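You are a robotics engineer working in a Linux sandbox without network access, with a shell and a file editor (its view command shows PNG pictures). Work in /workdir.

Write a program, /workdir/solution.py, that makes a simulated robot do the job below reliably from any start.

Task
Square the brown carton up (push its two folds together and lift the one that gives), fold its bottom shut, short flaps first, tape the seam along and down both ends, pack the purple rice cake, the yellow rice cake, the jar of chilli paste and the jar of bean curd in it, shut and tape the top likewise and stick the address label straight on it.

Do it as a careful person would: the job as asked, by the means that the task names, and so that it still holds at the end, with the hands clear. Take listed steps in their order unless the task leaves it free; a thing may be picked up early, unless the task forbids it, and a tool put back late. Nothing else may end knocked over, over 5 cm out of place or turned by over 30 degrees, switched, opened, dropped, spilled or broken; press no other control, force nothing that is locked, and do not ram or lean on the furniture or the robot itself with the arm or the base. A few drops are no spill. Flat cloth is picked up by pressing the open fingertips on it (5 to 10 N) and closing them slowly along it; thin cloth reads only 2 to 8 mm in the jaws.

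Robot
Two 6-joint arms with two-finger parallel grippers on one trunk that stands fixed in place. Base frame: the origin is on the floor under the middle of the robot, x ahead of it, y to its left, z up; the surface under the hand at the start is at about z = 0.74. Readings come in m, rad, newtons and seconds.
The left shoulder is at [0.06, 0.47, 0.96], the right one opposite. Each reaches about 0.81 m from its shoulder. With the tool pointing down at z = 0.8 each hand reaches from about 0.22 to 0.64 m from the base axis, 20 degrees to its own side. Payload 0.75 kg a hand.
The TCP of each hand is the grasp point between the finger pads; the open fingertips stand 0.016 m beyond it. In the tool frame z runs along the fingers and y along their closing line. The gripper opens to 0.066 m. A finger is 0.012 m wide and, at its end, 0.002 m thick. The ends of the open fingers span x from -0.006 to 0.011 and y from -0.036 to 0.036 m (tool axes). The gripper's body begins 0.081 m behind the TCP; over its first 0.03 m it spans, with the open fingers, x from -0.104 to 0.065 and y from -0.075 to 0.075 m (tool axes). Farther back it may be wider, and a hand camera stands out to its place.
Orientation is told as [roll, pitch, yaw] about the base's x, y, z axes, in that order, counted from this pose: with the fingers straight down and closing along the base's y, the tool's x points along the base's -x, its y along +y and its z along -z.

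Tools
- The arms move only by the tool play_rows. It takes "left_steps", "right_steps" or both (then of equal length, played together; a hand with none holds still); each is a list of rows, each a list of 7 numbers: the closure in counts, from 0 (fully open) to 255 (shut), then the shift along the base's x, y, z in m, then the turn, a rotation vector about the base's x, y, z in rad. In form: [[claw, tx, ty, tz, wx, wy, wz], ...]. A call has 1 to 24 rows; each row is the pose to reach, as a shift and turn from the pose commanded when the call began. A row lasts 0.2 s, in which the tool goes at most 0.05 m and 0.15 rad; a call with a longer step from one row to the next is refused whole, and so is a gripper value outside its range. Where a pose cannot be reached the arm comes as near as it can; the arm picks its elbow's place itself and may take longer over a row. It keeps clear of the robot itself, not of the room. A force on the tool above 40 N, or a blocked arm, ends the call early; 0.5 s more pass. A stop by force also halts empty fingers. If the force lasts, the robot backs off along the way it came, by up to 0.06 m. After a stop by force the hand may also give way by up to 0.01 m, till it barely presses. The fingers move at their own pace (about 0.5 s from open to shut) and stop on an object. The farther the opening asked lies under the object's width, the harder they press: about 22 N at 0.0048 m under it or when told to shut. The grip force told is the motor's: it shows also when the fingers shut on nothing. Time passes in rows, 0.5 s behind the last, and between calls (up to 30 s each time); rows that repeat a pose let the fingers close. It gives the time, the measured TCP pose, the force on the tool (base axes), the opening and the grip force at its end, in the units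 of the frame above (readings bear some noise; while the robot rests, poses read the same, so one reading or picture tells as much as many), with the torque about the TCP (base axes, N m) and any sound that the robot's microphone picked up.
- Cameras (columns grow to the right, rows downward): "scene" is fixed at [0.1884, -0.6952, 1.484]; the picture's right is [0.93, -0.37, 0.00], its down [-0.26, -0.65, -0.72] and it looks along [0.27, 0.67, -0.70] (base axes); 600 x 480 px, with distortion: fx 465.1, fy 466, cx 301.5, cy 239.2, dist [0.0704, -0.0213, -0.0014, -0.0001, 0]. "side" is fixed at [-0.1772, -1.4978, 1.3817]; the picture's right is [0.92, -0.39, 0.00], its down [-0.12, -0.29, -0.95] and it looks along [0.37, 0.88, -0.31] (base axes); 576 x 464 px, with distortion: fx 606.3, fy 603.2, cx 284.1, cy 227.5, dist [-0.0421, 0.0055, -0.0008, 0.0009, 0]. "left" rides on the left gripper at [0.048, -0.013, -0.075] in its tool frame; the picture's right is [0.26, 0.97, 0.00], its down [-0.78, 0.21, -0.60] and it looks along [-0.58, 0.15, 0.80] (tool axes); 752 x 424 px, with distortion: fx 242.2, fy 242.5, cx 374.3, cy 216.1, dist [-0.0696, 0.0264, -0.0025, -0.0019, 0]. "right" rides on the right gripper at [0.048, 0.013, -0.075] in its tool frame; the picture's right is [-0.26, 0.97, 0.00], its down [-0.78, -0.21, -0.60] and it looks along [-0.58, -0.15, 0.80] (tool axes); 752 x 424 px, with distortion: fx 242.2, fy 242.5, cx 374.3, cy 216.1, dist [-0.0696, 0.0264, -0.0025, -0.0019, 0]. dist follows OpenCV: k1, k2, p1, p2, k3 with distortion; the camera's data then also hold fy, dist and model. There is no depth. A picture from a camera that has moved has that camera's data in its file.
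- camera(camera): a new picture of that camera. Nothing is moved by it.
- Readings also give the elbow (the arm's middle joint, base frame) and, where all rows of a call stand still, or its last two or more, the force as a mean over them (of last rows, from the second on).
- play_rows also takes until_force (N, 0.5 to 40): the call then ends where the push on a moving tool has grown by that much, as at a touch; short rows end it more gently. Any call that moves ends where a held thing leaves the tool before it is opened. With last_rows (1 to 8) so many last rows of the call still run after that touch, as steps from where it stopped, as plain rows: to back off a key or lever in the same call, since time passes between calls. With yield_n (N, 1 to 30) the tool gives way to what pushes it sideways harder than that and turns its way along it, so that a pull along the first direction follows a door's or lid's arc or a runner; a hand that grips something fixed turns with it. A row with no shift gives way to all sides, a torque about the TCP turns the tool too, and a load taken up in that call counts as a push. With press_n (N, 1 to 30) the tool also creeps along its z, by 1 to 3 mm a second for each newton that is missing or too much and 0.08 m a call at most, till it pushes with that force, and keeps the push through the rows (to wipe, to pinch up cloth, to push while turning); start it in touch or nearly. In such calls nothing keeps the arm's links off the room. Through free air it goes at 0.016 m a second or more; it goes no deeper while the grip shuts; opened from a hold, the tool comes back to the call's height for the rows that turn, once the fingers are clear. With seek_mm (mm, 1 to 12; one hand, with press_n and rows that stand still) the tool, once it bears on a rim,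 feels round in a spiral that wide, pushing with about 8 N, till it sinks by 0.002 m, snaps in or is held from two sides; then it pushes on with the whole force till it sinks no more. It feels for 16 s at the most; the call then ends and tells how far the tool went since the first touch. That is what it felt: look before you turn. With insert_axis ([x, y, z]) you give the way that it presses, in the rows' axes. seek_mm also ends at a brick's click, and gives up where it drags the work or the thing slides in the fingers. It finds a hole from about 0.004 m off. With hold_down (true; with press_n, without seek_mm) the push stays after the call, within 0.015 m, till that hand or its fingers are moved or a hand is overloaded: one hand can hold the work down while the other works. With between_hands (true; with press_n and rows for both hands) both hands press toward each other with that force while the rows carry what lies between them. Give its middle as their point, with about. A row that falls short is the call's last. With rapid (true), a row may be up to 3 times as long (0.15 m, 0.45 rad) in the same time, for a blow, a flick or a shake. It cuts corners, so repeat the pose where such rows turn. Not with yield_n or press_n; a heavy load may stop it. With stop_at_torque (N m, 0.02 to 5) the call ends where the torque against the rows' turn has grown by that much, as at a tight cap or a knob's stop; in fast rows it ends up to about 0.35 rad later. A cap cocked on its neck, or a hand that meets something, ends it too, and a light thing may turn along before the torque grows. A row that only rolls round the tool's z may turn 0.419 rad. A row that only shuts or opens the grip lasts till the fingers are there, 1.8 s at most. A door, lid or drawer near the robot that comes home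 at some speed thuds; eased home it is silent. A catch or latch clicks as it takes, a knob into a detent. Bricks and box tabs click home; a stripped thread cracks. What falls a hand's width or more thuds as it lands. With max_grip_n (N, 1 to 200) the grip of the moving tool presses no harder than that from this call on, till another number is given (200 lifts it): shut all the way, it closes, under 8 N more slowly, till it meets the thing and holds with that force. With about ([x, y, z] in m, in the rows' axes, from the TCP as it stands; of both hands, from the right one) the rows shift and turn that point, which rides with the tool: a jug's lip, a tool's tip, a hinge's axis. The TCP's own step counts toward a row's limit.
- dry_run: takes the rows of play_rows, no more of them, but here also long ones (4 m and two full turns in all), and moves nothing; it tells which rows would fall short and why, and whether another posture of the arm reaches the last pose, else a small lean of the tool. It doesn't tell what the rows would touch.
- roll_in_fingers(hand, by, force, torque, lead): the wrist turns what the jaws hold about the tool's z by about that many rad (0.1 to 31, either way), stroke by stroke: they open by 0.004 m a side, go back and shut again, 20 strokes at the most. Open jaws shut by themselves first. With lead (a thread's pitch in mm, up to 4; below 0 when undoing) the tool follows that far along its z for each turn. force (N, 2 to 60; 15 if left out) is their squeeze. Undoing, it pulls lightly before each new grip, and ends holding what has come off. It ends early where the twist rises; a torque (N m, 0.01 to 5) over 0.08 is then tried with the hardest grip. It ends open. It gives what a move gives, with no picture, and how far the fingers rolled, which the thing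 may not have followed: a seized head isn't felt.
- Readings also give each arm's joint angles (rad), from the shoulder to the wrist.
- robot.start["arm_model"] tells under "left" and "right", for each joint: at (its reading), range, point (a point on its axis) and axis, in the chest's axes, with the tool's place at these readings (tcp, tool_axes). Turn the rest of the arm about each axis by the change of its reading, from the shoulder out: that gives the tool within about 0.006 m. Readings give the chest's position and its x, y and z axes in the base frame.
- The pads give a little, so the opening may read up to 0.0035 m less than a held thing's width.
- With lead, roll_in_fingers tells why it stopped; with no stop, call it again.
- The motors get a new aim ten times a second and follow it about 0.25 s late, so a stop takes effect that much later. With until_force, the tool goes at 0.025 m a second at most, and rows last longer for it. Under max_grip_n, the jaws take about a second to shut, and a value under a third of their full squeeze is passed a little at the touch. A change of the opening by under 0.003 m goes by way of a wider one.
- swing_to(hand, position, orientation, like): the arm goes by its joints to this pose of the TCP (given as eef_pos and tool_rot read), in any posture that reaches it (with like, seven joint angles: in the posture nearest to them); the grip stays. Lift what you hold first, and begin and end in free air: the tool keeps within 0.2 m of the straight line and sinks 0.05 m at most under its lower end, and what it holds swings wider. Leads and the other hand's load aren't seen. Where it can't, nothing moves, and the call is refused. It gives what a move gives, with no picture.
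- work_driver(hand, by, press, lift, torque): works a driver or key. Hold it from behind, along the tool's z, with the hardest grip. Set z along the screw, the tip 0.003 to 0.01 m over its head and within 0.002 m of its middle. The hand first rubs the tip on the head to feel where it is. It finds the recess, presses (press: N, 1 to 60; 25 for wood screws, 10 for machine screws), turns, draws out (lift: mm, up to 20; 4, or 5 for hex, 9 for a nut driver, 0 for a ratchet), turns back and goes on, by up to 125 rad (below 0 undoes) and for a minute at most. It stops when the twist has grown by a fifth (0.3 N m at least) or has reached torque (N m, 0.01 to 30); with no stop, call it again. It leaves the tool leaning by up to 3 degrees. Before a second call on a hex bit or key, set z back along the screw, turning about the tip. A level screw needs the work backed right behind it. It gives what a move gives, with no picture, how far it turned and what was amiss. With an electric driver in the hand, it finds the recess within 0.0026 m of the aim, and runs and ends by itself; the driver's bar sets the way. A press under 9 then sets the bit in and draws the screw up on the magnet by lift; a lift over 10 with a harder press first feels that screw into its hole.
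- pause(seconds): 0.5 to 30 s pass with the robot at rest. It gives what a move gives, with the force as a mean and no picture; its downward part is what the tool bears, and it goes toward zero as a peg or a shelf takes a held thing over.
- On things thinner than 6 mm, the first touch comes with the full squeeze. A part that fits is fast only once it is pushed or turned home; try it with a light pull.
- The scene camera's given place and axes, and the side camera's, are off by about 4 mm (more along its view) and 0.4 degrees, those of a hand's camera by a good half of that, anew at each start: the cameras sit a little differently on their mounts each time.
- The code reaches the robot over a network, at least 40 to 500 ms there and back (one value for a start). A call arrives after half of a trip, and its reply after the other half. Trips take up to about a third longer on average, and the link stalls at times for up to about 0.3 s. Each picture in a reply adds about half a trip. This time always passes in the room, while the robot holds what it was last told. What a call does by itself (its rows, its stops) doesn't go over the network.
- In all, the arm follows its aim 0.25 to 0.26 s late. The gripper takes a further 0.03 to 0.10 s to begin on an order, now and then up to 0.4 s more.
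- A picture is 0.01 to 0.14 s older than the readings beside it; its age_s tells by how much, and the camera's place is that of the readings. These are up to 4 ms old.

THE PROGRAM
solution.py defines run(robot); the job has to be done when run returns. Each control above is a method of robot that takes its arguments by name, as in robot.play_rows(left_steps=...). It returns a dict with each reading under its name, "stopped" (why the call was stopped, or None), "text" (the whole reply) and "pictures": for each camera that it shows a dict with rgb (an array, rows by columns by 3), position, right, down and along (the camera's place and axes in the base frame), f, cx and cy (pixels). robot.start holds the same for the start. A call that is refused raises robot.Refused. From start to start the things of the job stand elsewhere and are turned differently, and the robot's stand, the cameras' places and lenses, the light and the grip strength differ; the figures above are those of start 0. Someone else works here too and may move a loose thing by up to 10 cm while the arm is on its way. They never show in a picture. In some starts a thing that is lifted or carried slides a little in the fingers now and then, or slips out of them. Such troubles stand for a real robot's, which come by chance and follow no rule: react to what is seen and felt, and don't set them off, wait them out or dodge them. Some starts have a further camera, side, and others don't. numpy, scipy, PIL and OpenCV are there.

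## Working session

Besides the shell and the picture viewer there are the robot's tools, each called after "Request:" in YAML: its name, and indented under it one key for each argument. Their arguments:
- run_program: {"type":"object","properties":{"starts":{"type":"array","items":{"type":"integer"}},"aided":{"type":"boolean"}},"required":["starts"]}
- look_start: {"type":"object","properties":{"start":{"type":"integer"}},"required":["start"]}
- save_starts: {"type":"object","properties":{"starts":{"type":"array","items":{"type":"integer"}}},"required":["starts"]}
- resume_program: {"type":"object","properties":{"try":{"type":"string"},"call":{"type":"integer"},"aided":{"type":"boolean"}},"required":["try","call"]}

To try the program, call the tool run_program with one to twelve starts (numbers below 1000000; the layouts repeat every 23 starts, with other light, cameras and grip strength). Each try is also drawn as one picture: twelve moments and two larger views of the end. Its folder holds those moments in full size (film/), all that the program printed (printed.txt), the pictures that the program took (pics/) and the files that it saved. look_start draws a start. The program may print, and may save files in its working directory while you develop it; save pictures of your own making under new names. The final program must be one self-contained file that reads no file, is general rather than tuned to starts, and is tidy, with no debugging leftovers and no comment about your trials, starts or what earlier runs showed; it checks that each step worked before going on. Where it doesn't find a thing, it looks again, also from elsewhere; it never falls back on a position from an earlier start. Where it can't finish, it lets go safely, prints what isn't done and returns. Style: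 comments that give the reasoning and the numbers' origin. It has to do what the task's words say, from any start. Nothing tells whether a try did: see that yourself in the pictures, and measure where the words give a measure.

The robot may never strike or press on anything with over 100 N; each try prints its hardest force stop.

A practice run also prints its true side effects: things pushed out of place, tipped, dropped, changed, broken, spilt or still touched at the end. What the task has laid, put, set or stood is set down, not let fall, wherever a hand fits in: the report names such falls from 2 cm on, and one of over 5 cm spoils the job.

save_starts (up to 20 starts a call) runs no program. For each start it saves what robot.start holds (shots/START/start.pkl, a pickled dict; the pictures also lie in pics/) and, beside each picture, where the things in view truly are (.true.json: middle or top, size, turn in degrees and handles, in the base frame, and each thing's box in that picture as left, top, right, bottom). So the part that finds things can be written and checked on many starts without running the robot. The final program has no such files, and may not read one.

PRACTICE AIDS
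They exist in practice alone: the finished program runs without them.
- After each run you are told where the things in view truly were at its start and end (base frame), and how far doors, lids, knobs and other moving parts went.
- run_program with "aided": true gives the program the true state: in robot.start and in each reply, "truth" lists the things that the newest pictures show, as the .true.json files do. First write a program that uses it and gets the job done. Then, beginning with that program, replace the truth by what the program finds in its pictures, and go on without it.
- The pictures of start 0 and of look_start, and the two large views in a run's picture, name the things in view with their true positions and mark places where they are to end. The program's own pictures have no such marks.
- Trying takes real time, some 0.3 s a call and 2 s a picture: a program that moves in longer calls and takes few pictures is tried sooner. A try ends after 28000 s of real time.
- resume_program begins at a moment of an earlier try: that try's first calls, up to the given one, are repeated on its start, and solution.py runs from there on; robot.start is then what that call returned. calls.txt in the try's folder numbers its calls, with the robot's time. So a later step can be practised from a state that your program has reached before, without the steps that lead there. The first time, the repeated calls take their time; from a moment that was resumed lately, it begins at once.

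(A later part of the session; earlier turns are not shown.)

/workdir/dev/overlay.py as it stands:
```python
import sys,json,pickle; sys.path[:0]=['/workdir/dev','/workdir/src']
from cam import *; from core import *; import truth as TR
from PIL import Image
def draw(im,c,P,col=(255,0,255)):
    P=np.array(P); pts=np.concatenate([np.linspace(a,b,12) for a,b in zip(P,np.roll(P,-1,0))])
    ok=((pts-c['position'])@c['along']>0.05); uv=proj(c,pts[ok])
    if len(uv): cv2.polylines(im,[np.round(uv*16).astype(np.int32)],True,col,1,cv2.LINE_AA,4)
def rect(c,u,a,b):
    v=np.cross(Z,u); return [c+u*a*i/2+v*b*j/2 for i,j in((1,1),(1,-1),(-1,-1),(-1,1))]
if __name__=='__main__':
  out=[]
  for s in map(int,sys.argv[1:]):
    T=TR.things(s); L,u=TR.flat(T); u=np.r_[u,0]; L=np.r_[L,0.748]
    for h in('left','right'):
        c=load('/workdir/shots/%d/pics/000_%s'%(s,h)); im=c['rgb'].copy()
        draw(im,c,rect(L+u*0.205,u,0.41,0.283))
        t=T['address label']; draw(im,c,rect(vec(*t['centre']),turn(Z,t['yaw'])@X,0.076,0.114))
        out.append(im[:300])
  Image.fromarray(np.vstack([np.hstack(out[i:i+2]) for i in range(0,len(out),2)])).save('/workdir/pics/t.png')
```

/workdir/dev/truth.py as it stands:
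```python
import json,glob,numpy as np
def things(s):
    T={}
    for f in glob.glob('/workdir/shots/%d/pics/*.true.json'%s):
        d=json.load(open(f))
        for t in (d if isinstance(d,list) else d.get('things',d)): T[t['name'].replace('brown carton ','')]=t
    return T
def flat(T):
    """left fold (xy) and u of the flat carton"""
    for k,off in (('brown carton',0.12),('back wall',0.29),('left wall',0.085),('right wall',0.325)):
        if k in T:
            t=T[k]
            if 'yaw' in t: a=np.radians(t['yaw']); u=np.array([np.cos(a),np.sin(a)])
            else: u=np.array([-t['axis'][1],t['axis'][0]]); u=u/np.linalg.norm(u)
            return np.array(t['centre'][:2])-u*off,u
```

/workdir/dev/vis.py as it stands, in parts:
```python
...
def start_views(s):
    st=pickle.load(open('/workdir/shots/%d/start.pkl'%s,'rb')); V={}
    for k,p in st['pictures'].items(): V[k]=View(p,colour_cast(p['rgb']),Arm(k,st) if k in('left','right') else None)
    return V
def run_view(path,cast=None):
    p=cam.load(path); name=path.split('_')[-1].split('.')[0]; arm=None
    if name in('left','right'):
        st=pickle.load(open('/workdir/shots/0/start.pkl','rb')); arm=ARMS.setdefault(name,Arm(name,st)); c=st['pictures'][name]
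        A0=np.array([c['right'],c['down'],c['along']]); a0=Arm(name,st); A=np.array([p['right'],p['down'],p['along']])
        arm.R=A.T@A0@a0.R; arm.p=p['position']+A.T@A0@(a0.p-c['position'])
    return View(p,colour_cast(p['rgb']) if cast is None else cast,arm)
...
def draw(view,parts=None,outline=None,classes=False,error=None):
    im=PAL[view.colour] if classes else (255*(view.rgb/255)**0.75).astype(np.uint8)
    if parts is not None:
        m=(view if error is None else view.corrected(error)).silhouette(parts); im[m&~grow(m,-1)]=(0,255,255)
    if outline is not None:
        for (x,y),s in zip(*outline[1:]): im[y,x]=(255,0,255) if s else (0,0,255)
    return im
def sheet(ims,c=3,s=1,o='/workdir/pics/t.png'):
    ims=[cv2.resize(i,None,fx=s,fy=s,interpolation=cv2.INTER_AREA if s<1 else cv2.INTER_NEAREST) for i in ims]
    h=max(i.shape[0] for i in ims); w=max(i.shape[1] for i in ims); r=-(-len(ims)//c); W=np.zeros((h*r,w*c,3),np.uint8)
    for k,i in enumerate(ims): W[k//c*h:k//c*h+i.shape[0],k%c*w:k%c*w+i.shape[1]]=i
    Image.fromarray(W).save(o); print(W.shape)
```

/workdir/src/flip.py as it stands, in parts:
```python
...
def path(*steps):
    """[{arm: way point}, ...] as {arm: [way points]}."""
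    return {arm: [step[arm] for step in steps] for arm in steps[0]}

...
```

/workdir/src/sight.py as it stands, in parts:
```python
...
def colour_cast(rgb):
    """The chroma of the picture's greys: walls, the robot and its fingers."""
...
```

```bash
cd /workdir && for r in 056 060 062 063 065 066; do echo "##### $r"; cat runs/${r}_start16/solution.py; done
```

```text
##### 056
import sys; sys.path.insert(0,'/workdir/dev')
from dbg import *
from over import *
def carton(b):
    t=b.truth; c=t['brown carton']; u=turn(Z,c['yaw'])@X; u=u*np.sign(u[0]); v=turn(Z,92)@u
    return Place(*(vec(*c['centre'])+v*0.087)[:2],heading(u)+1)
def run(robot):
    b=Dev(robot); L,Rr=b.arms; room=b.room
    def rep(tag): b.look('side'); b.angles(tag); b.state()
    P=carton(b); u,v=P.u,P.v; goods={}
    for name in ('jar of bean curd','jar of chilli paste','purple rice cake','yellow rice cake'):
        t=b.truth[name]; goods[name]=Place(*t['centre'][:2],t['yaw']+90); room.put(name,(jar_shape if 'jar' in name else cake_shape)(goods[name]))
    room.put('feeder',[Place(0.541,0.285,0).box((0.12,0.11,0.075))]); room.put('gun',[Place(0.43,-0.42,10).box((0.31,0.125,0.058))])
    room.put('carton',carton_shape(P,UPRIGHT,(0,0),(0,0)))
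    def grasp(name):
        g=goods[name]; jar='jar' in name; best=None
        for yaw in (np.arange(-120,61,15) if jar else (g.yaw,g.yaw+180)):
            pitch=30 if jar else 15; h=turn(Z,yaw)@X; w=Way(g.at(z=0.041 if jar else 0.022),frame(lean(h,pitch),-h),gap=0.066)
            try: c=min(room.clearance(L,L.posture(w.moved(Z*k),0.2),0.066,[name]) for k in (0,0.03,0.06,0.1))
            except Failed: continue
            score=min(c,0.02)-abs(wrap(yaw-heading(g.centre-L.shoulder)))*1e-5
            if best is None or score>best[0]: best=(score,w)
        print(name,'clear %.3f'%best[0]); return best[1]
    def pick(name):
        w=grasp(name); b.travel({L:w.moved(Z*0.08,gap=0.066)}); b.look('left'); b.go({L:w.moved(Z*0.04)},within=0.002); b.look('left'); b.state('pre'); print(L.bias); b.move({L:w}); b.state('at'); b.grip(L,0.0); b.state(name)
        room.drop(name); L.load=(2.2,Z*0); pts=(jar_shape if 'jar' in name else cake_shape)(goods[name])[0][::5]; L.carried=np.c_[(pts-w.p)@w.R,np.zeros(len(pts))]
        b.go({L:w.moved(Z*0.05)},step=0.02); return w
    def free(): L.load=(0,Z*0); L.carried=np.zeros((0,4))
    w=pick('purple rice cake'); G=Place(0.33,0.42,-10); w=Way(G.at(z=0.024),frame(lean(G.u,15),-G.u)); b.travel({L:w.moved(Z*0.04)}); b.move({L:w},step=0.01); free(); b.grip(L,0.066); b.go({L:w.moved(Z*0.06)})
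    goods['purple rice cake']=G; room.put('purple rice cake',cake_shape(G))
    def sp(arm,angle,force=0.0,up=0.0):
        out=v*arm.side; c,s=cos_sin(angle)
        at=P.at(-0.035,arm.side*(WIDTH/2-0.002),HEIGHT+up)+(Z*c+out*s)*0.068
        return Way(at,frame(lean(-out,8),-out),(-0.004,0,0.016),(out*c-Z*s)*force,0.0)
    rep('moved'); P=carton(b)
    b.travel({a:sp(a,-10,0,0.06) for a in b.arms})
    b.go({a:sp(a,-10) for a in b.arms},within=0.003); rep('in')
    b.move({a:[sp(a,k,2) for k in (0,20,40,60)] for a in b.arms},step=0.01,hold=10); rep('out')
    b.go({a:[sp(a,30,0,0.02),sp(a,30,0,0.05)] for a in b.arms}); room.put('carton',carton_shape(P,UPRIGHT,(0,0),(-35,-35)))
    b.travel({Rr:Way(vec(0.3,-0.4,1.03),DOWN)}); rep('spread')
    P=carton(b); u,v=P.u,P.v
    for name,side in (('jar of chilli paste',-1),('jar of bean curd',1),('yellow rice cake',-1),('purple rice cake',1)):
        jar='jar' in name; room.put('carton',carton_shape(P,UPRIGHT,(0,0),(-35,-35))); pick(name)
        if jar: R=turn(Z,side*20)@frame(lean(u,30),-u); end=P.at(0.068,side*0.031,0.007+0.041+0.003)
        else: R=turn(u,side*13)@frame(lean(u,15),-u); end=P.at(-0.03,side*0.029,0.007+0.022+0.006)
        high=Way(P.at(-0.02,0,0.245),frame(lean(u,30 if jar else 22),-u))
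        b.travel({L:high}); b.look('left')
        b.go({L:Way(end-u*0.025*jar+Z*0.12,R)},within=0.003); b.look('left')
        b.move({L:[Way(end-u*0.01*jar+Z*0.04,R),Way(end,R)]+([] if jar else [Way(end+u*0.03,R)])},step=0.01); rep('down'); b.look('left')
        free(); b.grip(L,0.062)
        b.move({L:[Way(L.goal.at-u*0.01+Z*0.04,R),Way(end-u*0.025*jar+Z*0.12,R),high]},step=0.02); b.look('left'); print([(k[:9],P.local(vec(*t['centre'])),t.get('tilt')) for k,t in b.truth.items() if k==name])
        b.look('side'); P=carton(b); u,v=P.u,P.v
    b.travel({L:Way(vec(0.33,0.25,1.03),DOWN,gap=0.066)}); b.look('scene'); print([(k[:9],P.local(vec(*t['centre'])),t.get('tilt')) for k,t in b.truth.items() if 'jar' in k or 'cake' in k]); rep('packed')
    b.mark('packed',P=P)
##### 060
import sys; sys.path.insert(0,'/workdir/dev')
from dbg import *
from over import *
def carton(b):
    t=b.truth; c=t['brown carton']; u=turn(Z,c['yaw'])@X; u=u*np.sign(u[0]); v=turn(Z,92)@u
    return Place(*(vec(*c['centre'])+v*0.087)[:2],heading(u)+1)
def run(robot):
    b=Dev(robot); L,Rr=b.arms; room=b.room; P=b.extra['P']
    def rep(tag): b.look('side'); b.angles(tag); b.state()
    room.put('feeder',[Place(0.541,0.285,0).box((0.12,0.11,0.075))]); room.put('gun',[Place(0.43,-0.42,10).box((0.31,0.125,0.058))])
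    room.put('carton',carton_shape(P,UPRIGHT,(0,0),(-30,-30)))
    b.look('scene')
    P=carton(b); u,v=P.u,P.v; print(P.values); room.put('carton',carton_shape(P,UPRIGHT,(0,0),(-30,-30)))
    def fw(hinge,i,ang,r,F,R,point,gap):
        c,s=cos_sin(ang); n=Z*s-i*c
        return Way(hinge+(i*s+Z*c)*r+n*0.003,R,point,-n*F,gap)
    def near(ang,F=0): return fw(P.at(-LENGTH/2,0,UPRIGHT-0.006),u,ang,0.06,F,frame(lean(u,np.interp(ang,[60,150],[32,3])),-u),vec(np.interp(ang,[60,120],[-0.006,0.008]),0,0.016),0.01)
    RF=turn(u,20)@frame(lean(-u,40),-Z)
    def far(ang,F=0): return fw(P.at(LENGTH/2,np.interp(ang,[40,90],[-0.06,-0.029]),UPRIGHT-0.006),-u,ang,np.interp(ang,[40,90],[0.062,0.055]),F,RF,vec(np.interp(ang,[30,70],[-0.006,0.008]),-0.033,0.016),0.066)
    def long(a,x,h,H=0,V=0,at=0.0):
        i=-v*a.side; return Way(P.at(at,0,UPRIGHT)+i*(x-WIDTH/2-0.002)+Z*(h+0.002),frame(lean(i,np.interp(x,[0.02,0.06],[44,35])),Z),vec(0.008,0,0.016),i*H-Z*V,gap=0.06)
    STEPS=((0,0.068,3,0),(0.018,0.066,4,1),(0.033,0.06,4,1.5),(0.047,0.049,3,2.5),(0.058,0.034,2,3.5),(0.064,0.017,1,4),(0.066,0.0,0,7))
    b.travel({L:near(-20).moved(Z*0.04,gap=0.01),Rr:far(-20).moved(Z*0.04,gap=0.066)}); b.go({L:near(-20),Rr:far(-20)},within=0.003)
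    b.move({L:[near(a,2) for a in range(-5,46,10)],Rr:[far(a,2) for a in range(-5,46,10)]},step=0.02); rep('45')
    b.move({L:[near(a,3) for a in range(55,96,10)],Rr:[far(a,3) for a in range(55,96,10)]},step=0.02); rep('95')
    b.move({L:[near(a,3) for a in range(105,146,10)]},step=0.02,hold=1); robot.pause(seconds=8); b.look('scene'); b.angles('deep'); b.state()
    b.move({L:[near(a) for a in range(135,59,-15)]},step=0.02); b.look('scene'); b.angles('rest')
    P=carton(b); u,v=P.u,P.v; print(P.values); room.put('carton',carton_shape(P,UPRIGHT,(90,90),(-30,-30)))
    b.travel({L:long(L,-0.055,0.06)}); b.go({L:long(L,-0.05,0.06)},within=0.003)
    for part in (STEPS[:3],STEPS[3:]):
        b.move({L:[long(L,*k) for k in part]},step=0.012); rep('left')
    b.look('scene')
    b.go({Rr:[Rr.goal.moved(Z*0.02+u*0.02-v*0.02,push=Z*0),Rr.goal.moved(Z*0.06+u*0.07-v*0.04,push=Z*0)]}); room.put('carton',carton_shape(P,UPRIGHT,(90,90),(-30,90)))
    b.travel({Rr:long(Rr,-0.055,0.06)}); b.go({Rr:long(Rr,-0.05,0.06)},within=0.003)
    b.move({Rr:[long(Rr,*k) for k in STEPS]},step=0.012); rep('both'); robot.pause(seconds=6)
    b.go({a:[long(a,*k[:2]) for k in STEPS[-2:1:-1]]+[long(a,-0.03,0.08)] for a in b.arms}); b.look('scene'); rep('free')
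    P=carton(b); u,v=P.u,P.v; room.put('carton',carton_shape(P,UPRIGHT,(90,90),(45,45)))
    b.mark('topshut',P=P)
##### 062
import sys; sys.path.insert(0,'/workdir/dev')
from dbg import *
from over import *
def carton(b):
    t=b.truth; c=t['brown carton']; u=turn(Z,c['yaw'])@X; u=u*np.sign(u[0]); v=turn(Z,92)@u
    return Place(*(vec(*c['centre'])+v*0.087)[:2],heading(u)+1)
def run(robot):
    b=Dev(robot); L,Rr=b.arms; room=b.room; P=b.extra['P']
    def rep(tag): b.look('side'); b.state(tag)
    room.put('feeder',[Place(0.541,0.285,0).box((0.12,0.11,0.075))]); room.put('gun',[Place(0.43,-0.42,10).box((0.31,0.125,0.058))])
    room.put('carton',carton_shape(P,UPRIGHT,(0,0),(-30,-30)))
    u,v=P.u,P.v; room.put('carton',carton_shape(P,UPRIGHT,(90,90),(50,50)))
    grip=take_gun(b,vec(0.438,-0.414,0.769),10); grip=gun_grip(52); room.drop('gun')
    top=P.at(z=UPRIGHT+0.001); d=-u
    def W(x,z,psi,Fd=0,Fz=0): return gun_way(grip,top+d*x+Z*z,d,psi,d*Fd-Z*Fz)
    def hold(h,F): return Way(top+d*0.08+Z*(h+0.002),frame(lean(-d,42),-Z),vec(-0.006,0,0.016),-Z*F,gap=0.066)
    b.travel({L:hold(0.08,0),Rr:W(-0.18,-0.02,0).moved(-v*0.12)}); b.look('left'); b.go({L:hold(0.06,0)},within=0.002)
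    b.move({L:[hold(0.03,5),hold(0.003,10)]},step=0.01); b.look('left')
    b.go({Rr:W(-0.17,0.03,-10)},within=0.002); b.look('left','right'); rep('near'); grip=true_gun(b,grip,top,d)
    b.go({Rr:W(-0.15,-0.05,-15)},within=0.002); b.look('left'); rep('near'); grip=true_gun(b,grip,top,d)
    b.move({Rr:[W(-0.138,-0.05,-15),W(-0.136,-0.05,-15,6)]},step=0.005,hold=1)
    b.move({Rr:[W(-0.136,0.0,-10,4),W(-0.133,0.015,0,3),W(-0.12,0.02,10,2,2),W(-0.11,0.013,15,2,8),W(-0.08,0.013,20,2,8)]},step=0.01); b.look('left'); rep('on top'); true_gun(b,grip,top,d)
    def side(h,F,x=-0.02): return Way(top+d*x+v*0.055+Z*(h+0.002),frame(lean(unit(-v-d*0.6),36),Z),vec(0.008,0,0.016),-Z*F,gap=0.066)
    room.put('carton',carton_shape(P,UPRIGHT)); b.go({L:[hold(0.03,0),hold(0.05,0).moved(v*0.15)]})
    b.move({Rr:[W(0.06,0.013,45,1,8)]},step=0.012)
    b.travel({L:side(0.05,0).moved(v*0.05)}); b.go({L:side(0.02,0)}); b.move({L:side(0,10)},step=0.01)
    b.move({Rr:[W(0.105,0.013,52,1,7)]},step=0.012); rep('edge'); grip=true_gun(b,grip,top,d)
    b.mark('edge',P=P,grip=grip)
    b.move({Rr:[W(0.125,0.012,52,0,5),W(0.138,0.003,52,0,1),W(0.14,-0.02,52)]},step=0.006); rep('over'); true_gun(b,grip,top,d)
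    b.touch({Rr:-d},0.03,lag=0.005); x=(Rr.goal.at-top)@d; print('wall',x); rep('touch'); true_gun(b,grip,top,d)
    b.move({Rr:[W(x,-0.02,52,-7,0)]},step=0.006); rep('push'); true_gun(b,grip,top,d)
    b.move({Rr:[W(x,-0.052,52,-7,1)]},step=0.006); rep('wall'); true_gun(b,grip,top,d)
    b.move({Rr:[W(x,-0.052,32,-7,0)]},step=0.01); rep('tilt'); true_gun(b,grip,top,d)
    b.move({Rr:[W(x+0.015,-0.05,30),W(x+0.025,0.05,30)]},step=0.01); rep('cut')
    b.go({Rr:W(0.1,0.1,25).moved(-v*0.25),L:L.goal.moved(Z*0.08,push=Z*0)})
    b.travel({L:Way(top+d*0.17+Z*0.07,frame(lean(u,5),-u))}); b.look('left')
    p,R=gun_grip(); G=turn(Z,10); at=vec(0.424,-0.427,0.769)+G@p
    above=Way(at+Z*0.09,G@R); q=Rr.posture(Way(at+Z*0.045,G@R))
    b.travel({Rr:Way(*Rr.fk(np.radians([-5,-12,115,80,50,-70]))[:2])})
    b.travel({Rr:Way(*Rr.fk(q+np.radians([0,-25,-20,0,15,0]))[:2])})
    b.travel({Rr:above}); b.move({Rr:Way(at,G@R)},step=0.01); Rr.load=(0,Z*0)
    b.grip(Rr,0.06); b.go({Rr:Way(at+Z*0.045,G@R)}); b.travel({Rr:Way(*Rr.fk(q+np.radians([0,-25,-20,0,15,0]))[:2])}); b.look('scene'); rep('done')
    b.mark('sealed',P=carton(b))
##### 063
import sys; sys.path.insert(0,'/workdir/dev')
from dbg import *
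from over import *
def run(robot):
    b=Dev(robot); L,Rr=b.arms; room=b.room; P=b.extra['P']; grip=b.extra['grip']; u,v=P.u,P.v
    room.put('carton',carton_shape(P,UPRIGHT))
    top=P.at(z=UPRIGHT+0.001); d=-u
    def rep(tag,*cams): b.look(*cams,'side'); true_gun(b,grip,top,d); b.state(tag)
    def W(x,z,psi,Fd=0,Fz=0): return gun_way(grip,top+d*x+Z*z,d,psi,d*Fd-Z*Fz)
    b.go({L:L.goal.moved(Z*0.03,push=Z*0)}) if 0 else None
    rep('edge','left')
    b.move({Rr:[W(0.125,0.012,52,0,5),W(0.138,0.003,52,0,1),W(0.14,-0.02,52)]},step=0.006); rep('over','left')
    x=0.132
    b.move({Rr:[W(x,-0.02,52,-9,0)]},step=0.006); rep('push','left')
    b.move({Rr:[W(x,-0.008,52,-9,0)]},step=0.004); rep('up','left')
    b.move({Rr:[W(x,-0.002,52,-9,0)]},step=0.004); rep('up','left')
    b.move({Rr:[W(x,-0.05,52,-9,1)]},step=0.006); rep('wall','left')
    b.move({Rr:[W(x,-0.05,32,-7,0)]},step=0.01); rep('tilt')
    b.move({Rr:[W(x+0.015,-0.05,30),W(x+0.025,0.05,30)]},step=0.01); rep('cut')
    b.go({Rr:W(0.1,0.1,25).moved(-v*0.25),L:L.goal.moved(Z*0.08,push=Z*0)})
    b.travel({L:Way(top+d*0.17+Z*0.07,frame(lean(u,5),-u))}); b.look('left')
##### 065
import sys; sys.path.insert(0,'/workdir/dev')
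from dbg import *
from over import *
def run(robot):
    b=Dev(robot); L,Rr=b.arms; room=b.room; P=Place(0.3937,-0.021,-33.9); u,v=P.u,P.v
    room.put('carton',carton_shape(P,UPRIGHT)); room.put('feeder',[Place(0.541,0.285,0).box((0.12,0.11,0.075))]); room.put('gun',[Place(0.43,-0.42,10).box((0.31,0.125,0.058))])
    def rep(tag,*cams):
        b.look(*cams); t=b.truth.get('address label'); print(t and {k:t[k] for k in t if k not in('name','box')},end=' '); b.state(tag)
    F=Place(0.515,0.285,0); h=F.u
    def pinch(at,h,pitch,gap=None): return Way(at,frame(lean(h,90-pitch),-np.cross(Z,h)),gap=gap)
    edge=F.at(-0.057,0,0.075); w=pinch(edge+h*0.004+Z*0.002,h,30,0.03)
    b.travel({L:w.moved(-h*0.05+Z*0.01,gap=0.03),Rr:Way(vec(0.42,-0.12,1.05),DOWN,gap=0.0)}); b.go({L:w.moved(-h*0.035)},within=0.002); rep('before','left','side','scene')
    b.go({L:w},within=0.002); rep('at','left','side')
    b.grip(L,0.0); rep('shut','left','side')
    b.move({L:w.moved(Z*0.02-h*0.005)},step=0.008); rep('up','left','side')
    b.move({L:w.moved(Z*0.05-h*0.02)},step=0.008); rep('up','left','side')
    b.move({L:w.moved(Z*0.12-h*0.04)},step=0.012); rep('up','left','side','scene')
    b.mark('label',P=P)
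##### 066
import sys; sys.path.insert(0,'/workdir/dev')
from dbg import *
from over import *
def run(robot):
    b=Dev(robot); L,Rr=b.arms; room=b.room; P=Place(0.3937,-0.021,-33.9); u,v=P.u,P.v
    room.put('carton',carton_shape(P,UPRIGHT)); room.put('feeder',[Place(0.541,0.285,0).box((0.12,0.11,0.075))]); room.put('gun',[Place(0.43,-0.42,10).box((0.31,0.125,0.058))])
    def rep(tag,*cams):
        b.look(*cams); t=b.truth.get('address label'); print(t and (P.local(vec(*t['centre'])),t['yaw'],t['tilt'],t['foot_top_z']),end=' '); b.state(tag)
    def pinch(x,z,pitch=30,gap=None): return Way(P.at(x,0.041,UPRIGHT+0.001+z),frame(lean(u,90-pitch),-v),gap=gap)
    def press(x,y,z,F=0): return Way(P.at(x,0.041+y,UPRIGHT+0.001+z),frame(lean(v,15),-v),(0.006,0,0.016),-Z*F,0.03)
    b.go({L:L.goal.moved(Z*0.06)}); b.travel({L:pinch(-0.023,0.1),Rr:press(0.04,-0.03,0.09)}); b.go({L:pinch(-0.023,0.085)},within=0.002); rep('above','left','right','side','scene')
    b.go({L:[pinch(-0.023,0.072),pinch(-0.032,0.058)]},step=0.006); rep('touch','side')
    b.go({L:[pinch(-0.042,0.04),pinch(-0.048,0.018)]},step=0.006); rep('down','side','right')
    b.go({Rr:[press(0.04,0,0.05),press(0.038,0,0.01)]}); b.move({Rr:press(0.038,0,0,8)},step=0.005,hold=2); rep('pressed','side')
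    b.move({Rr:press(0.015,0,0,8)},step=0.008); rep('wiped','side')
    b.grip(L,0.015); rep('open','side','left')
    b.move({L:pinch(-0.085,0.025)},step=0.006); rep('back','side','left')
    b.go({L:pinch(-0.12,0.09)}); b.move({Rr:press(-0.035,0,0,8)},step=0.008); rep('wiped','side')
    b.go({Rr:[press(-0.035,0,0.03),press(-0.035,-0.03,0.09)]}); rep('done','right','side','scene')
    b.mark('labelled',P=P)
```

```bash
cd /workdir && cat dev/layouts.py | head -40; python3 dev/layouts.py | cut -c1-220; cat dev/cam.py; cat dev/m.py | head -30
```

```text
import sys,json,pickle; sys.path[:0]=['/workdir/dev','/workdir/src']
from core import *; import truth as TR
from overlay import rect
from PIL import Image
S=300
def px(P): P=np.atleast_2d(P); return np.round(np.c_[(0.55-P[:,1])*S,(0.85-P[:,0])*S]*16).astype(np.int32)
def gun_polys(t):
    c=vec(*t['centre']); u=turn(Z,t['yaw'])@X; v=np.cross(Z,u)
    return c,u,v
tiles=[]
for s in range(23):
    T=TR.things(s); im=np.full((int(0.75*S),int(1.25*S),3),255,np.uint8)
    def poly(P,col): cv2.polylines(im,[px(np.array(P))],True,col,1,cv2.LINE_AA,4)
    L,u=TR.flat(T); u=np.r_[u,0]; L=np.r_[L,0]
    poly(rect(L+u*0.205,u,0.41,0.283),(160,100,0)); poly(rect(L+u*0.205,u,0.41,0.111),(160,100,0))
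    for k,t in T.items():
        if k in('purple rice cake','yellow rice cake','label feeder','red tape gun','address label') or 'leaflet' in k:
            poly(rect(vec(*t['centre']),turn(Z,t['yaw'])@X,*t['size'][:2]),{'p':(150,0,200),'y':(200,180,0),'r':(255,0,0)}.get(k[0],(0,0,0)))
        if k.startswith('jar'): cv2.circle(im,tuple(px(t['centre'])[0]),int(0.026*S*16),(255,0,0) if 'chil' in k else (200,180,0),1,cv2.LINE_AA,4)
    poly(rect(vec(0.40,-0.11,0),-Y,0.24,0.17),(0,180,0))
    cv2.putText(im,str(s),(5,20),0,0.6,(0,0,0)); im[-1]=0; im[:,-1]=0; tiles.append(im)
    print(s,L[:2].round(3),round(heading(u)),[k for k in T if 'flap' not in k and 'wall' not in k and k not in('purple rice cake','yellow rice cake','jar of chilli paste','jar of bean curd','address label','label feeder','inside','brown carton')], T.get('red tape gun',{}).get('centre'),T.get('red tape gun',{}).get('yaw'))
tiles.append(tiles[0]*0)
Image.fromarray(np.vstack([np.hstack(tiles[i:i+4]) for i in range(0,24,4)])).save('/workdir/pics/t.png')
0 [0.426 0.019] -90 [] None None
1 [0.519 0.102] -104 [] None None
2 [0.391 0.048] -88 ['red tape gun'] [0.474, -0.486, 0.769] -4.0
3 [0.46  0.105] -90 [] None None
4 [0.292 0.086] -79 [] None None
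5 [0.486 0.076] -91 [] None None
6 [0.487 0.011] -92 [] None None
7 [0.356 0.028] -92 [] None None
8 [0.459 0.031] -77 [] None None
9 [0.322 0.034] -75 [] None None
10 [0.288 0.068] -91 [] None None
11 [0.319 0.105] -72 [] None None
12 [0.255 0.038] -84 [] None None
13 [0.426 0.105] -83 [] None None
14 [0.382 0.02 ] -96 [] None None
15 [0.468 0.041] -100 [] None None
16 [0.41  0.105] -90 [] None None
17 [0.376 0.103] -89 [] None None
18 [0.451 0.033] -93 [] None None
19 [0.389 0.054] -77 [] None None
20 [0.506 0.128] -106 [] None None
21 [0.449 0.034] -87 [] None None
22 [0.395 0.046] -76 [] None None
import json, numpy as np, cv2
from PIL import Image
def load(path):
    path=path[:-4] if path.endswith('.png') else path
    d=json.load(open(path+'.json')); d['rgb']=np.array(Image.open(path+'.png').convert('RGB'))
    for k in ('position','right','down','along','dist'): d[k]=np.array(d[k],float)
    return d
def KR(c):
    return np.array([[c['f'],0,c['cx']],[0,c['fy'],c['cy']],[0,0,1]]), np.array([c['right'],c['down'],c['along']])
def proj(c,P):
    K,R=KR(c); P=(np.atleast_2d(P)-c['position'])@R.T
    return cv2.projectPoints(P.astype(float),np.zeros(3),np.zeros(3),K,c['dist'])[0][:,0]
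def rays(c,uv):
    K,R=KR(c); n=cv2.undistortPoints(np.array(uv,float).reshape(-1,1,2),K,c['dist'])[:,0]
    return np.c_[n,np.ones(len(n))]@R
def onz(c,uv,z):
    d=rays(c,uv); return c['position']+d*((z-c['position'][2])/d[:,2])[:,None]
def ortho(c,x0,x1,y0,y1,z,res=0.001):
    xs=np.arange(x1,x0,-res); ys=np.arange(y1,y0,-res); Y,X=np.meshgrid(ys,xs)
    uv=proj(c,np.c_[X.ravel(),Y.ravel(),np.full(X.size,z)]).astype(np.float32).reshape(*X.shape,2)
    return cv2.remap(c['rgb'],uv[...,0],uv[...,1],cv2.INTER_CUBIC)
#!/usr/bin/env python3
"""montage: m.py [-c cols] [-s scale] [-r] [-k x0,y0,x1,y1] files... -> pics/t.png"""
import sys, os, argparse
from PIL import Image, ImageDraw
ap=argparse.ArgumentParser(); ap.add_argument('-c',type=int,default=2); ap.add_argument('-s',type=float,default=1); ap.add_argument('-r',action='store_true'); ap.add_argument('-k'); ap.add_argument('-g',type=float,default=1); ap.add_argument('-o',default='/workdir/pics/t.png'); ap.add_argument('f',nargs='+')
a=ap.parse_args()
ims=[]
for f in a.f:
    im=Image.open(f).convert('RGB')
    if a.k: im=im.crop(tuple(int(x) for x in a.k.split(',')))
    if a.r and ('left' in f or 'right' in f): im=im.rotate(180)
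    if a.g!=1: im=im.point(lambda v:int(255*(v/255)**a.g))
    im=im.resize((int(im.width*a.s),int(im.height*a.s)),Image.LANCZOS)
    ImageDraw.Draw(im).text((3,3),os.path.basename(f)[:-4],fill=(255,255,0)); ims.append(im)
w=max(i.width for i in ims); h=max(i.height for i in ims); c=min(a.c,len(ims)); r=-(-len(ims)//c)
W=Image.new('RGB',(w*c,h*r))
for k,im in enumerate(ims): W.paste(im,((k%c)*w,(k//c)*h))
W.save(a.o); print(W.size)
```

View /workdir/start0/pics/000_scene.png

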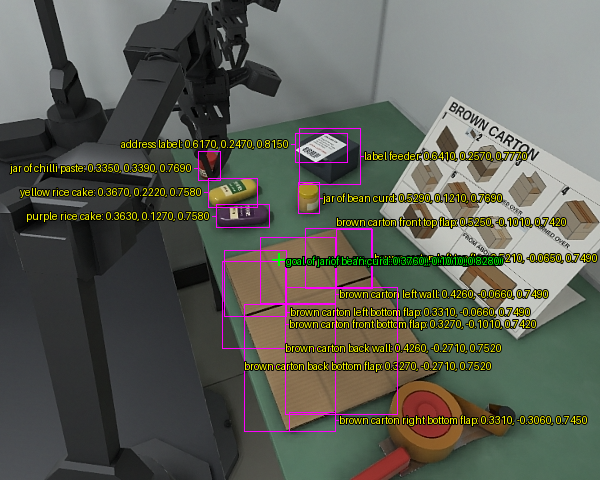

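View /workdir/pics/t.png

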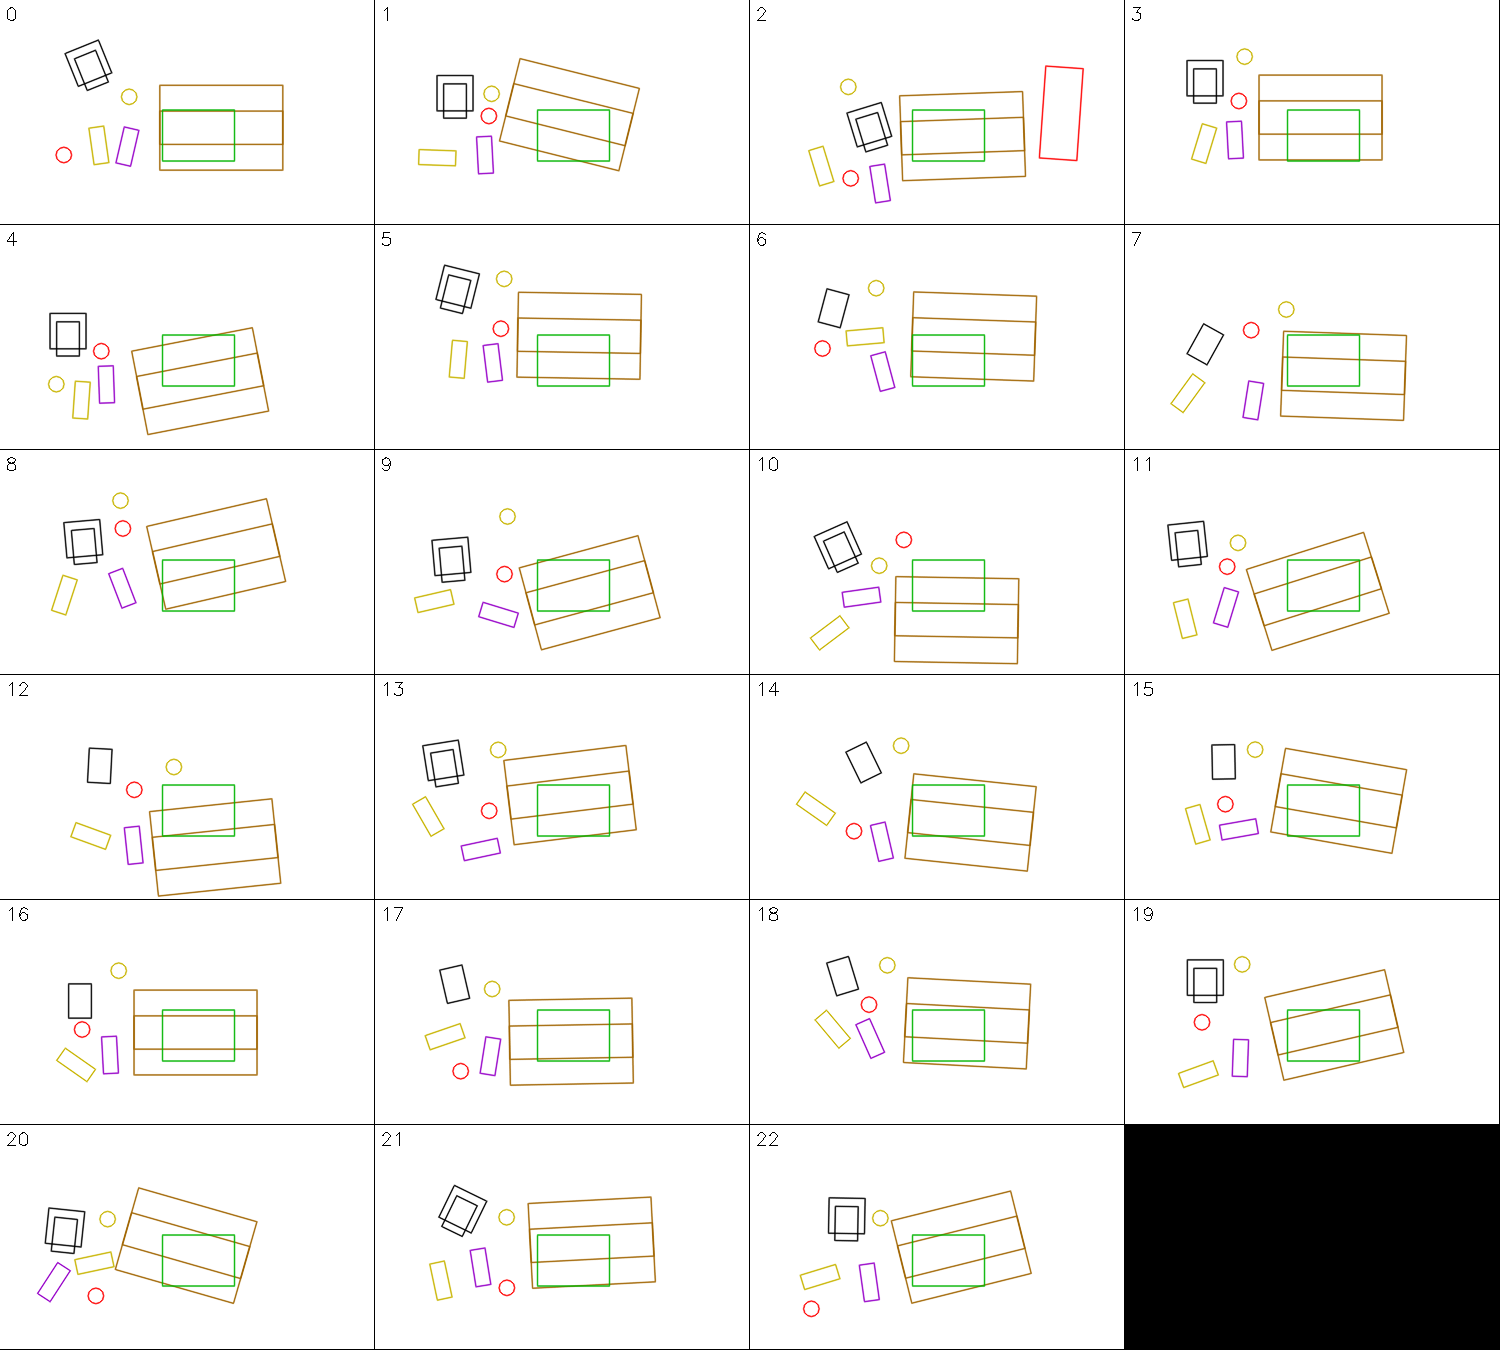

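```bash
cd /workdir && cat dev/orthos.py; python3 - <<'E'
import sys; sys.path[:0]=['dev','src']
import truth,json
T=truth.things(2)
for k,t in T.items(): print(k,{a:b for a,b in t.items() if a not in('name','box')})
E
```

```text
import sys; sys.path[:0]=['/workdir/dev']
from cam import *
res=0.0036; tiles=[]
for s in range(23):
    c=load('/workdir/shots/%d/pics/000_scene.png'%s); im=ortho(c,0.1,1.0,-0.7,0.55,0.74,res)
    im=(255*(im/255.)**0.7).astype(np.uint8)
    for x in (0.2,0.4,0.6,0.8): im[int((1.0-x)/res),::4]=(255,255,0)
    for y in (-0.4,-0.2,0,0.2): im[::4,int((0.55-y)/res)]=(255,255,0)
    cv2.putText(im,str(s),(3,16),0,0.6,(255,0,255),2); tiles.append(im)
tiles+=[tiles[0]*0]*2
Image.fromarray(np.vstack([np.hstack(tiles[i:i+5]) for i in range(0,25,5)])).save('/workdir/pics/t.png')
brown carton {'centre': [0.395, -0.072, 0.742], 'size': [0.24, 0.111, 0.004], 'yaw': -88.0, 'tilt': 0, 'foot_top_z': [0.74, 0.743]}
purple rice cake {'centre': [0.24, 0.118, 0.758], 'size': [0.05, 0.123, 0.036], 'yaw': -81.0, 'tilt': 0, 'foot_top_z': [0.74, 0.776]}
inside {'top': [0.346, -0.074, 0.828], 'size': [0.228, 0.158], 'yaw': -88.0}
yellow rice cake {'centre': [0.298, 0.314, 0.758], 'size': [0.05, 0.123, 0.036], 'yaw': -73.0, 'tilt': 0, 'foot_top_z': [0.74, 0.776]}
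jar of chilli paste {'centre': [0.257, 0.216, 0.769], 'size': [0.052, 0.052, 0.058], 'yaw': 61.0, 'tilt': 0, 'foot_top_z': [0.74, 0.798]}
jar of bean curd {'centre': [0.562, 0.224, 0.769], 'size': [0.052, 0.052, 0.058], 'yaw': -27.0, 'tilt': 0, 'foot_top_z': [0.74, 0.798]}
address label {'centre': [0.411, 0.146, 0.815], 'size': [0.076, 0.114, 0.0], 'yaw': -73.0, 'tilt': 0, 'foot_top_z': [0.814, 0.816]}
red tape gun {'centre': [0.474, -0.486, 0.769], 'size': [0.307, 0.125, 0.058], 'yaw': -4.0, 'tilt': 0, 'foot_top_z': [0.74, 0.798], 'handles': [[0.38, -0.497, 0.769]]}
label feeder {'centre': [0.436, 0.154, 0.777], 'size': [0.12, 0.118, 0.075], 'yaw': -73.0, 'tilt': 0, 'foot_top_z': [0.74, 0.815]}
right wall {'centre': [0.401, -0.277, 0.745], 'moves': 'turns', 'axis': [-1.0, -0.03, 0.0], 'pivot': [0.399, -0.192, 0.743], 'now': 2.0, 'shut_open': [90.0, 0.0]}
right bottom flap {'centre': [0.307, -0.28, 0.745], 'handles': [[0.271, -0.254, 0.744]], 'moves': 'turns', 'axis': [-0.03, 1.0, -0.03], 'pivot': [0.35, -0.278, 0.745], 'now': -0.0, 'shut_open': [90.0, 0.0]}
back wall {'centre': [0.4, -0.242, 0.752], 'moves': 'turns', 'axis': [-1.0, -0.03, 0.0], 'pivot': [0.404, -0.362, 0.75], 'now': 178.0, 'shut_open': [90.0, 0.0]}
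right top flap {'centre': [0.496, -0.274, 0.745], 'handles': [[0.531, -0.273, 0.745]], 'moves': 'turns', 'axis': [0.03, -1.0, 0.03], 'pivot': [0.453, -0.275, 0.745], 'now': -0.0, 'shut_open': [90.0, 0.0]}
back bottom flap {'centre': [0.302, -0.245, 0.752], 'handles': [[0.268, -0.285, 0.752]], 'moves': 'turns', 'axis': [0.03, -1.0, 0.0], 'pivot': [0.345, -0.243, 0.752], 'now': 0.0, 'shut_open': [90.0, 0.0]}
back top flap {'centre': [0.499, -0.239, 0.752], 'handles': [[0.534, -0.238, 0.752]], 'moves': 'turns', 'axis': [-0.03, 1.0, 0.0], 'pivot': [0.456, -0.24, 0.752], 'now': 0.0, 'shut_open': [90.0, 0.0]}
```

```bash
cd /workdir && ls runs/056_start16/pics/*left.png | head -30 | xargs -n1 basename | tr '\n' ' '; python3 - <<'E'
import sys; sys.path[:0]=['dev']
from vis import *
import glob
V=start_views(16); cast=colour_cast(V['left'].rgb)
fs=sorted(glob.glob('runs/056_start16/pics/*left.png'))
vs=[start_views(0)['left'],start_views(2)['right']]+[run_view(f,cast) for f in (fs[0],fs[2])]
ims=[]
for v in vs: ims+=[draw(v),draw(v,classes=True)]
sheet(ims,2,0.8)
E
```

```text
239_left.png 241_left.png 266_left.png 269_left.png 276_left.png 279_left.png 282_left.png 285_left.png 288_left.png 292_left.png 297_left.png 300_left.png 303_left.png 306_left.png 310_left.png 312_left.png 318_left.png 320_left.png 323_left.png 327_left.png 330_left.png 333_left.png 338_left.png 340_left.png 343_left.png 347_left.png (1356, 1204, 3)
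```

View /workdir/pics/t.png

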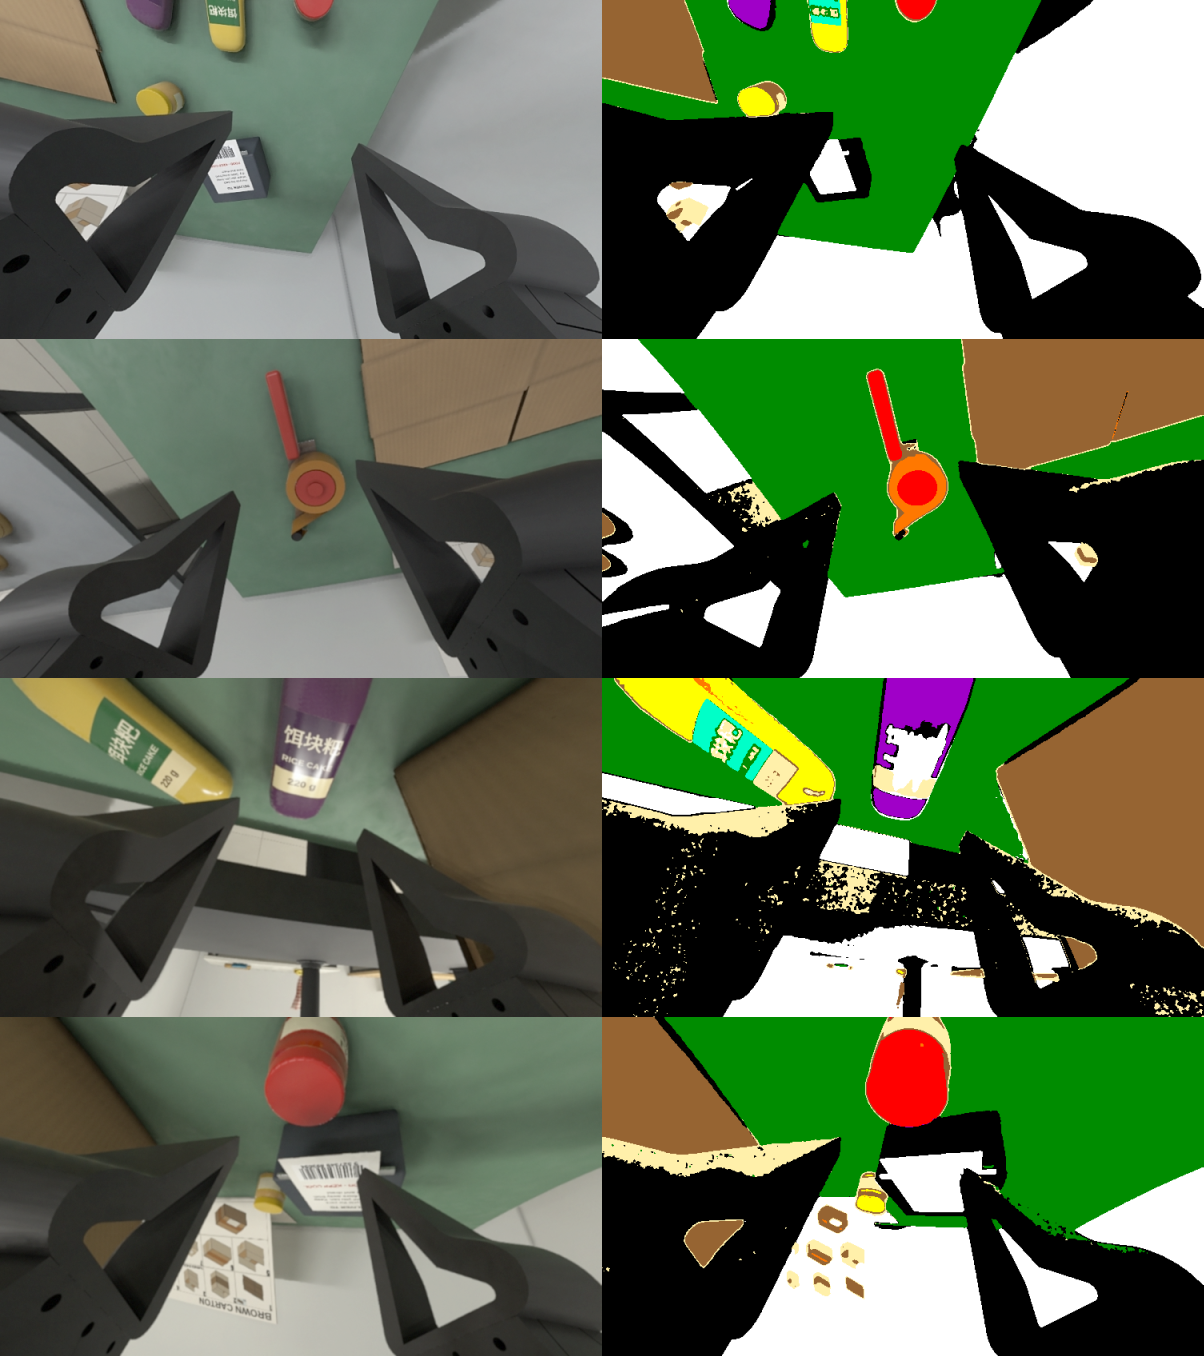

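```bash
cd /workdir && ls runs/062_start16/pics/ | grep png | tr '\n' ' '; dev/m.py -c 2 -g 0.75 -s 1 shots/0/pics/000_side.png shots/12/pics/000_side.png $(ls runs/062_start16/pics/*left.png | sed -n '3,4p')
```

```text
395_left.png 402_left.png 407_left.png 408_right.png 409_side.png 414_left.png 415_side.png 418_left.png 419_side.png 427_side.png 429_side.png 436_side.png 438_side.png 440_side.png 442_side.png 444_side.png 447_left.png 457_scene.png 458_side.png (1504, 928)
```

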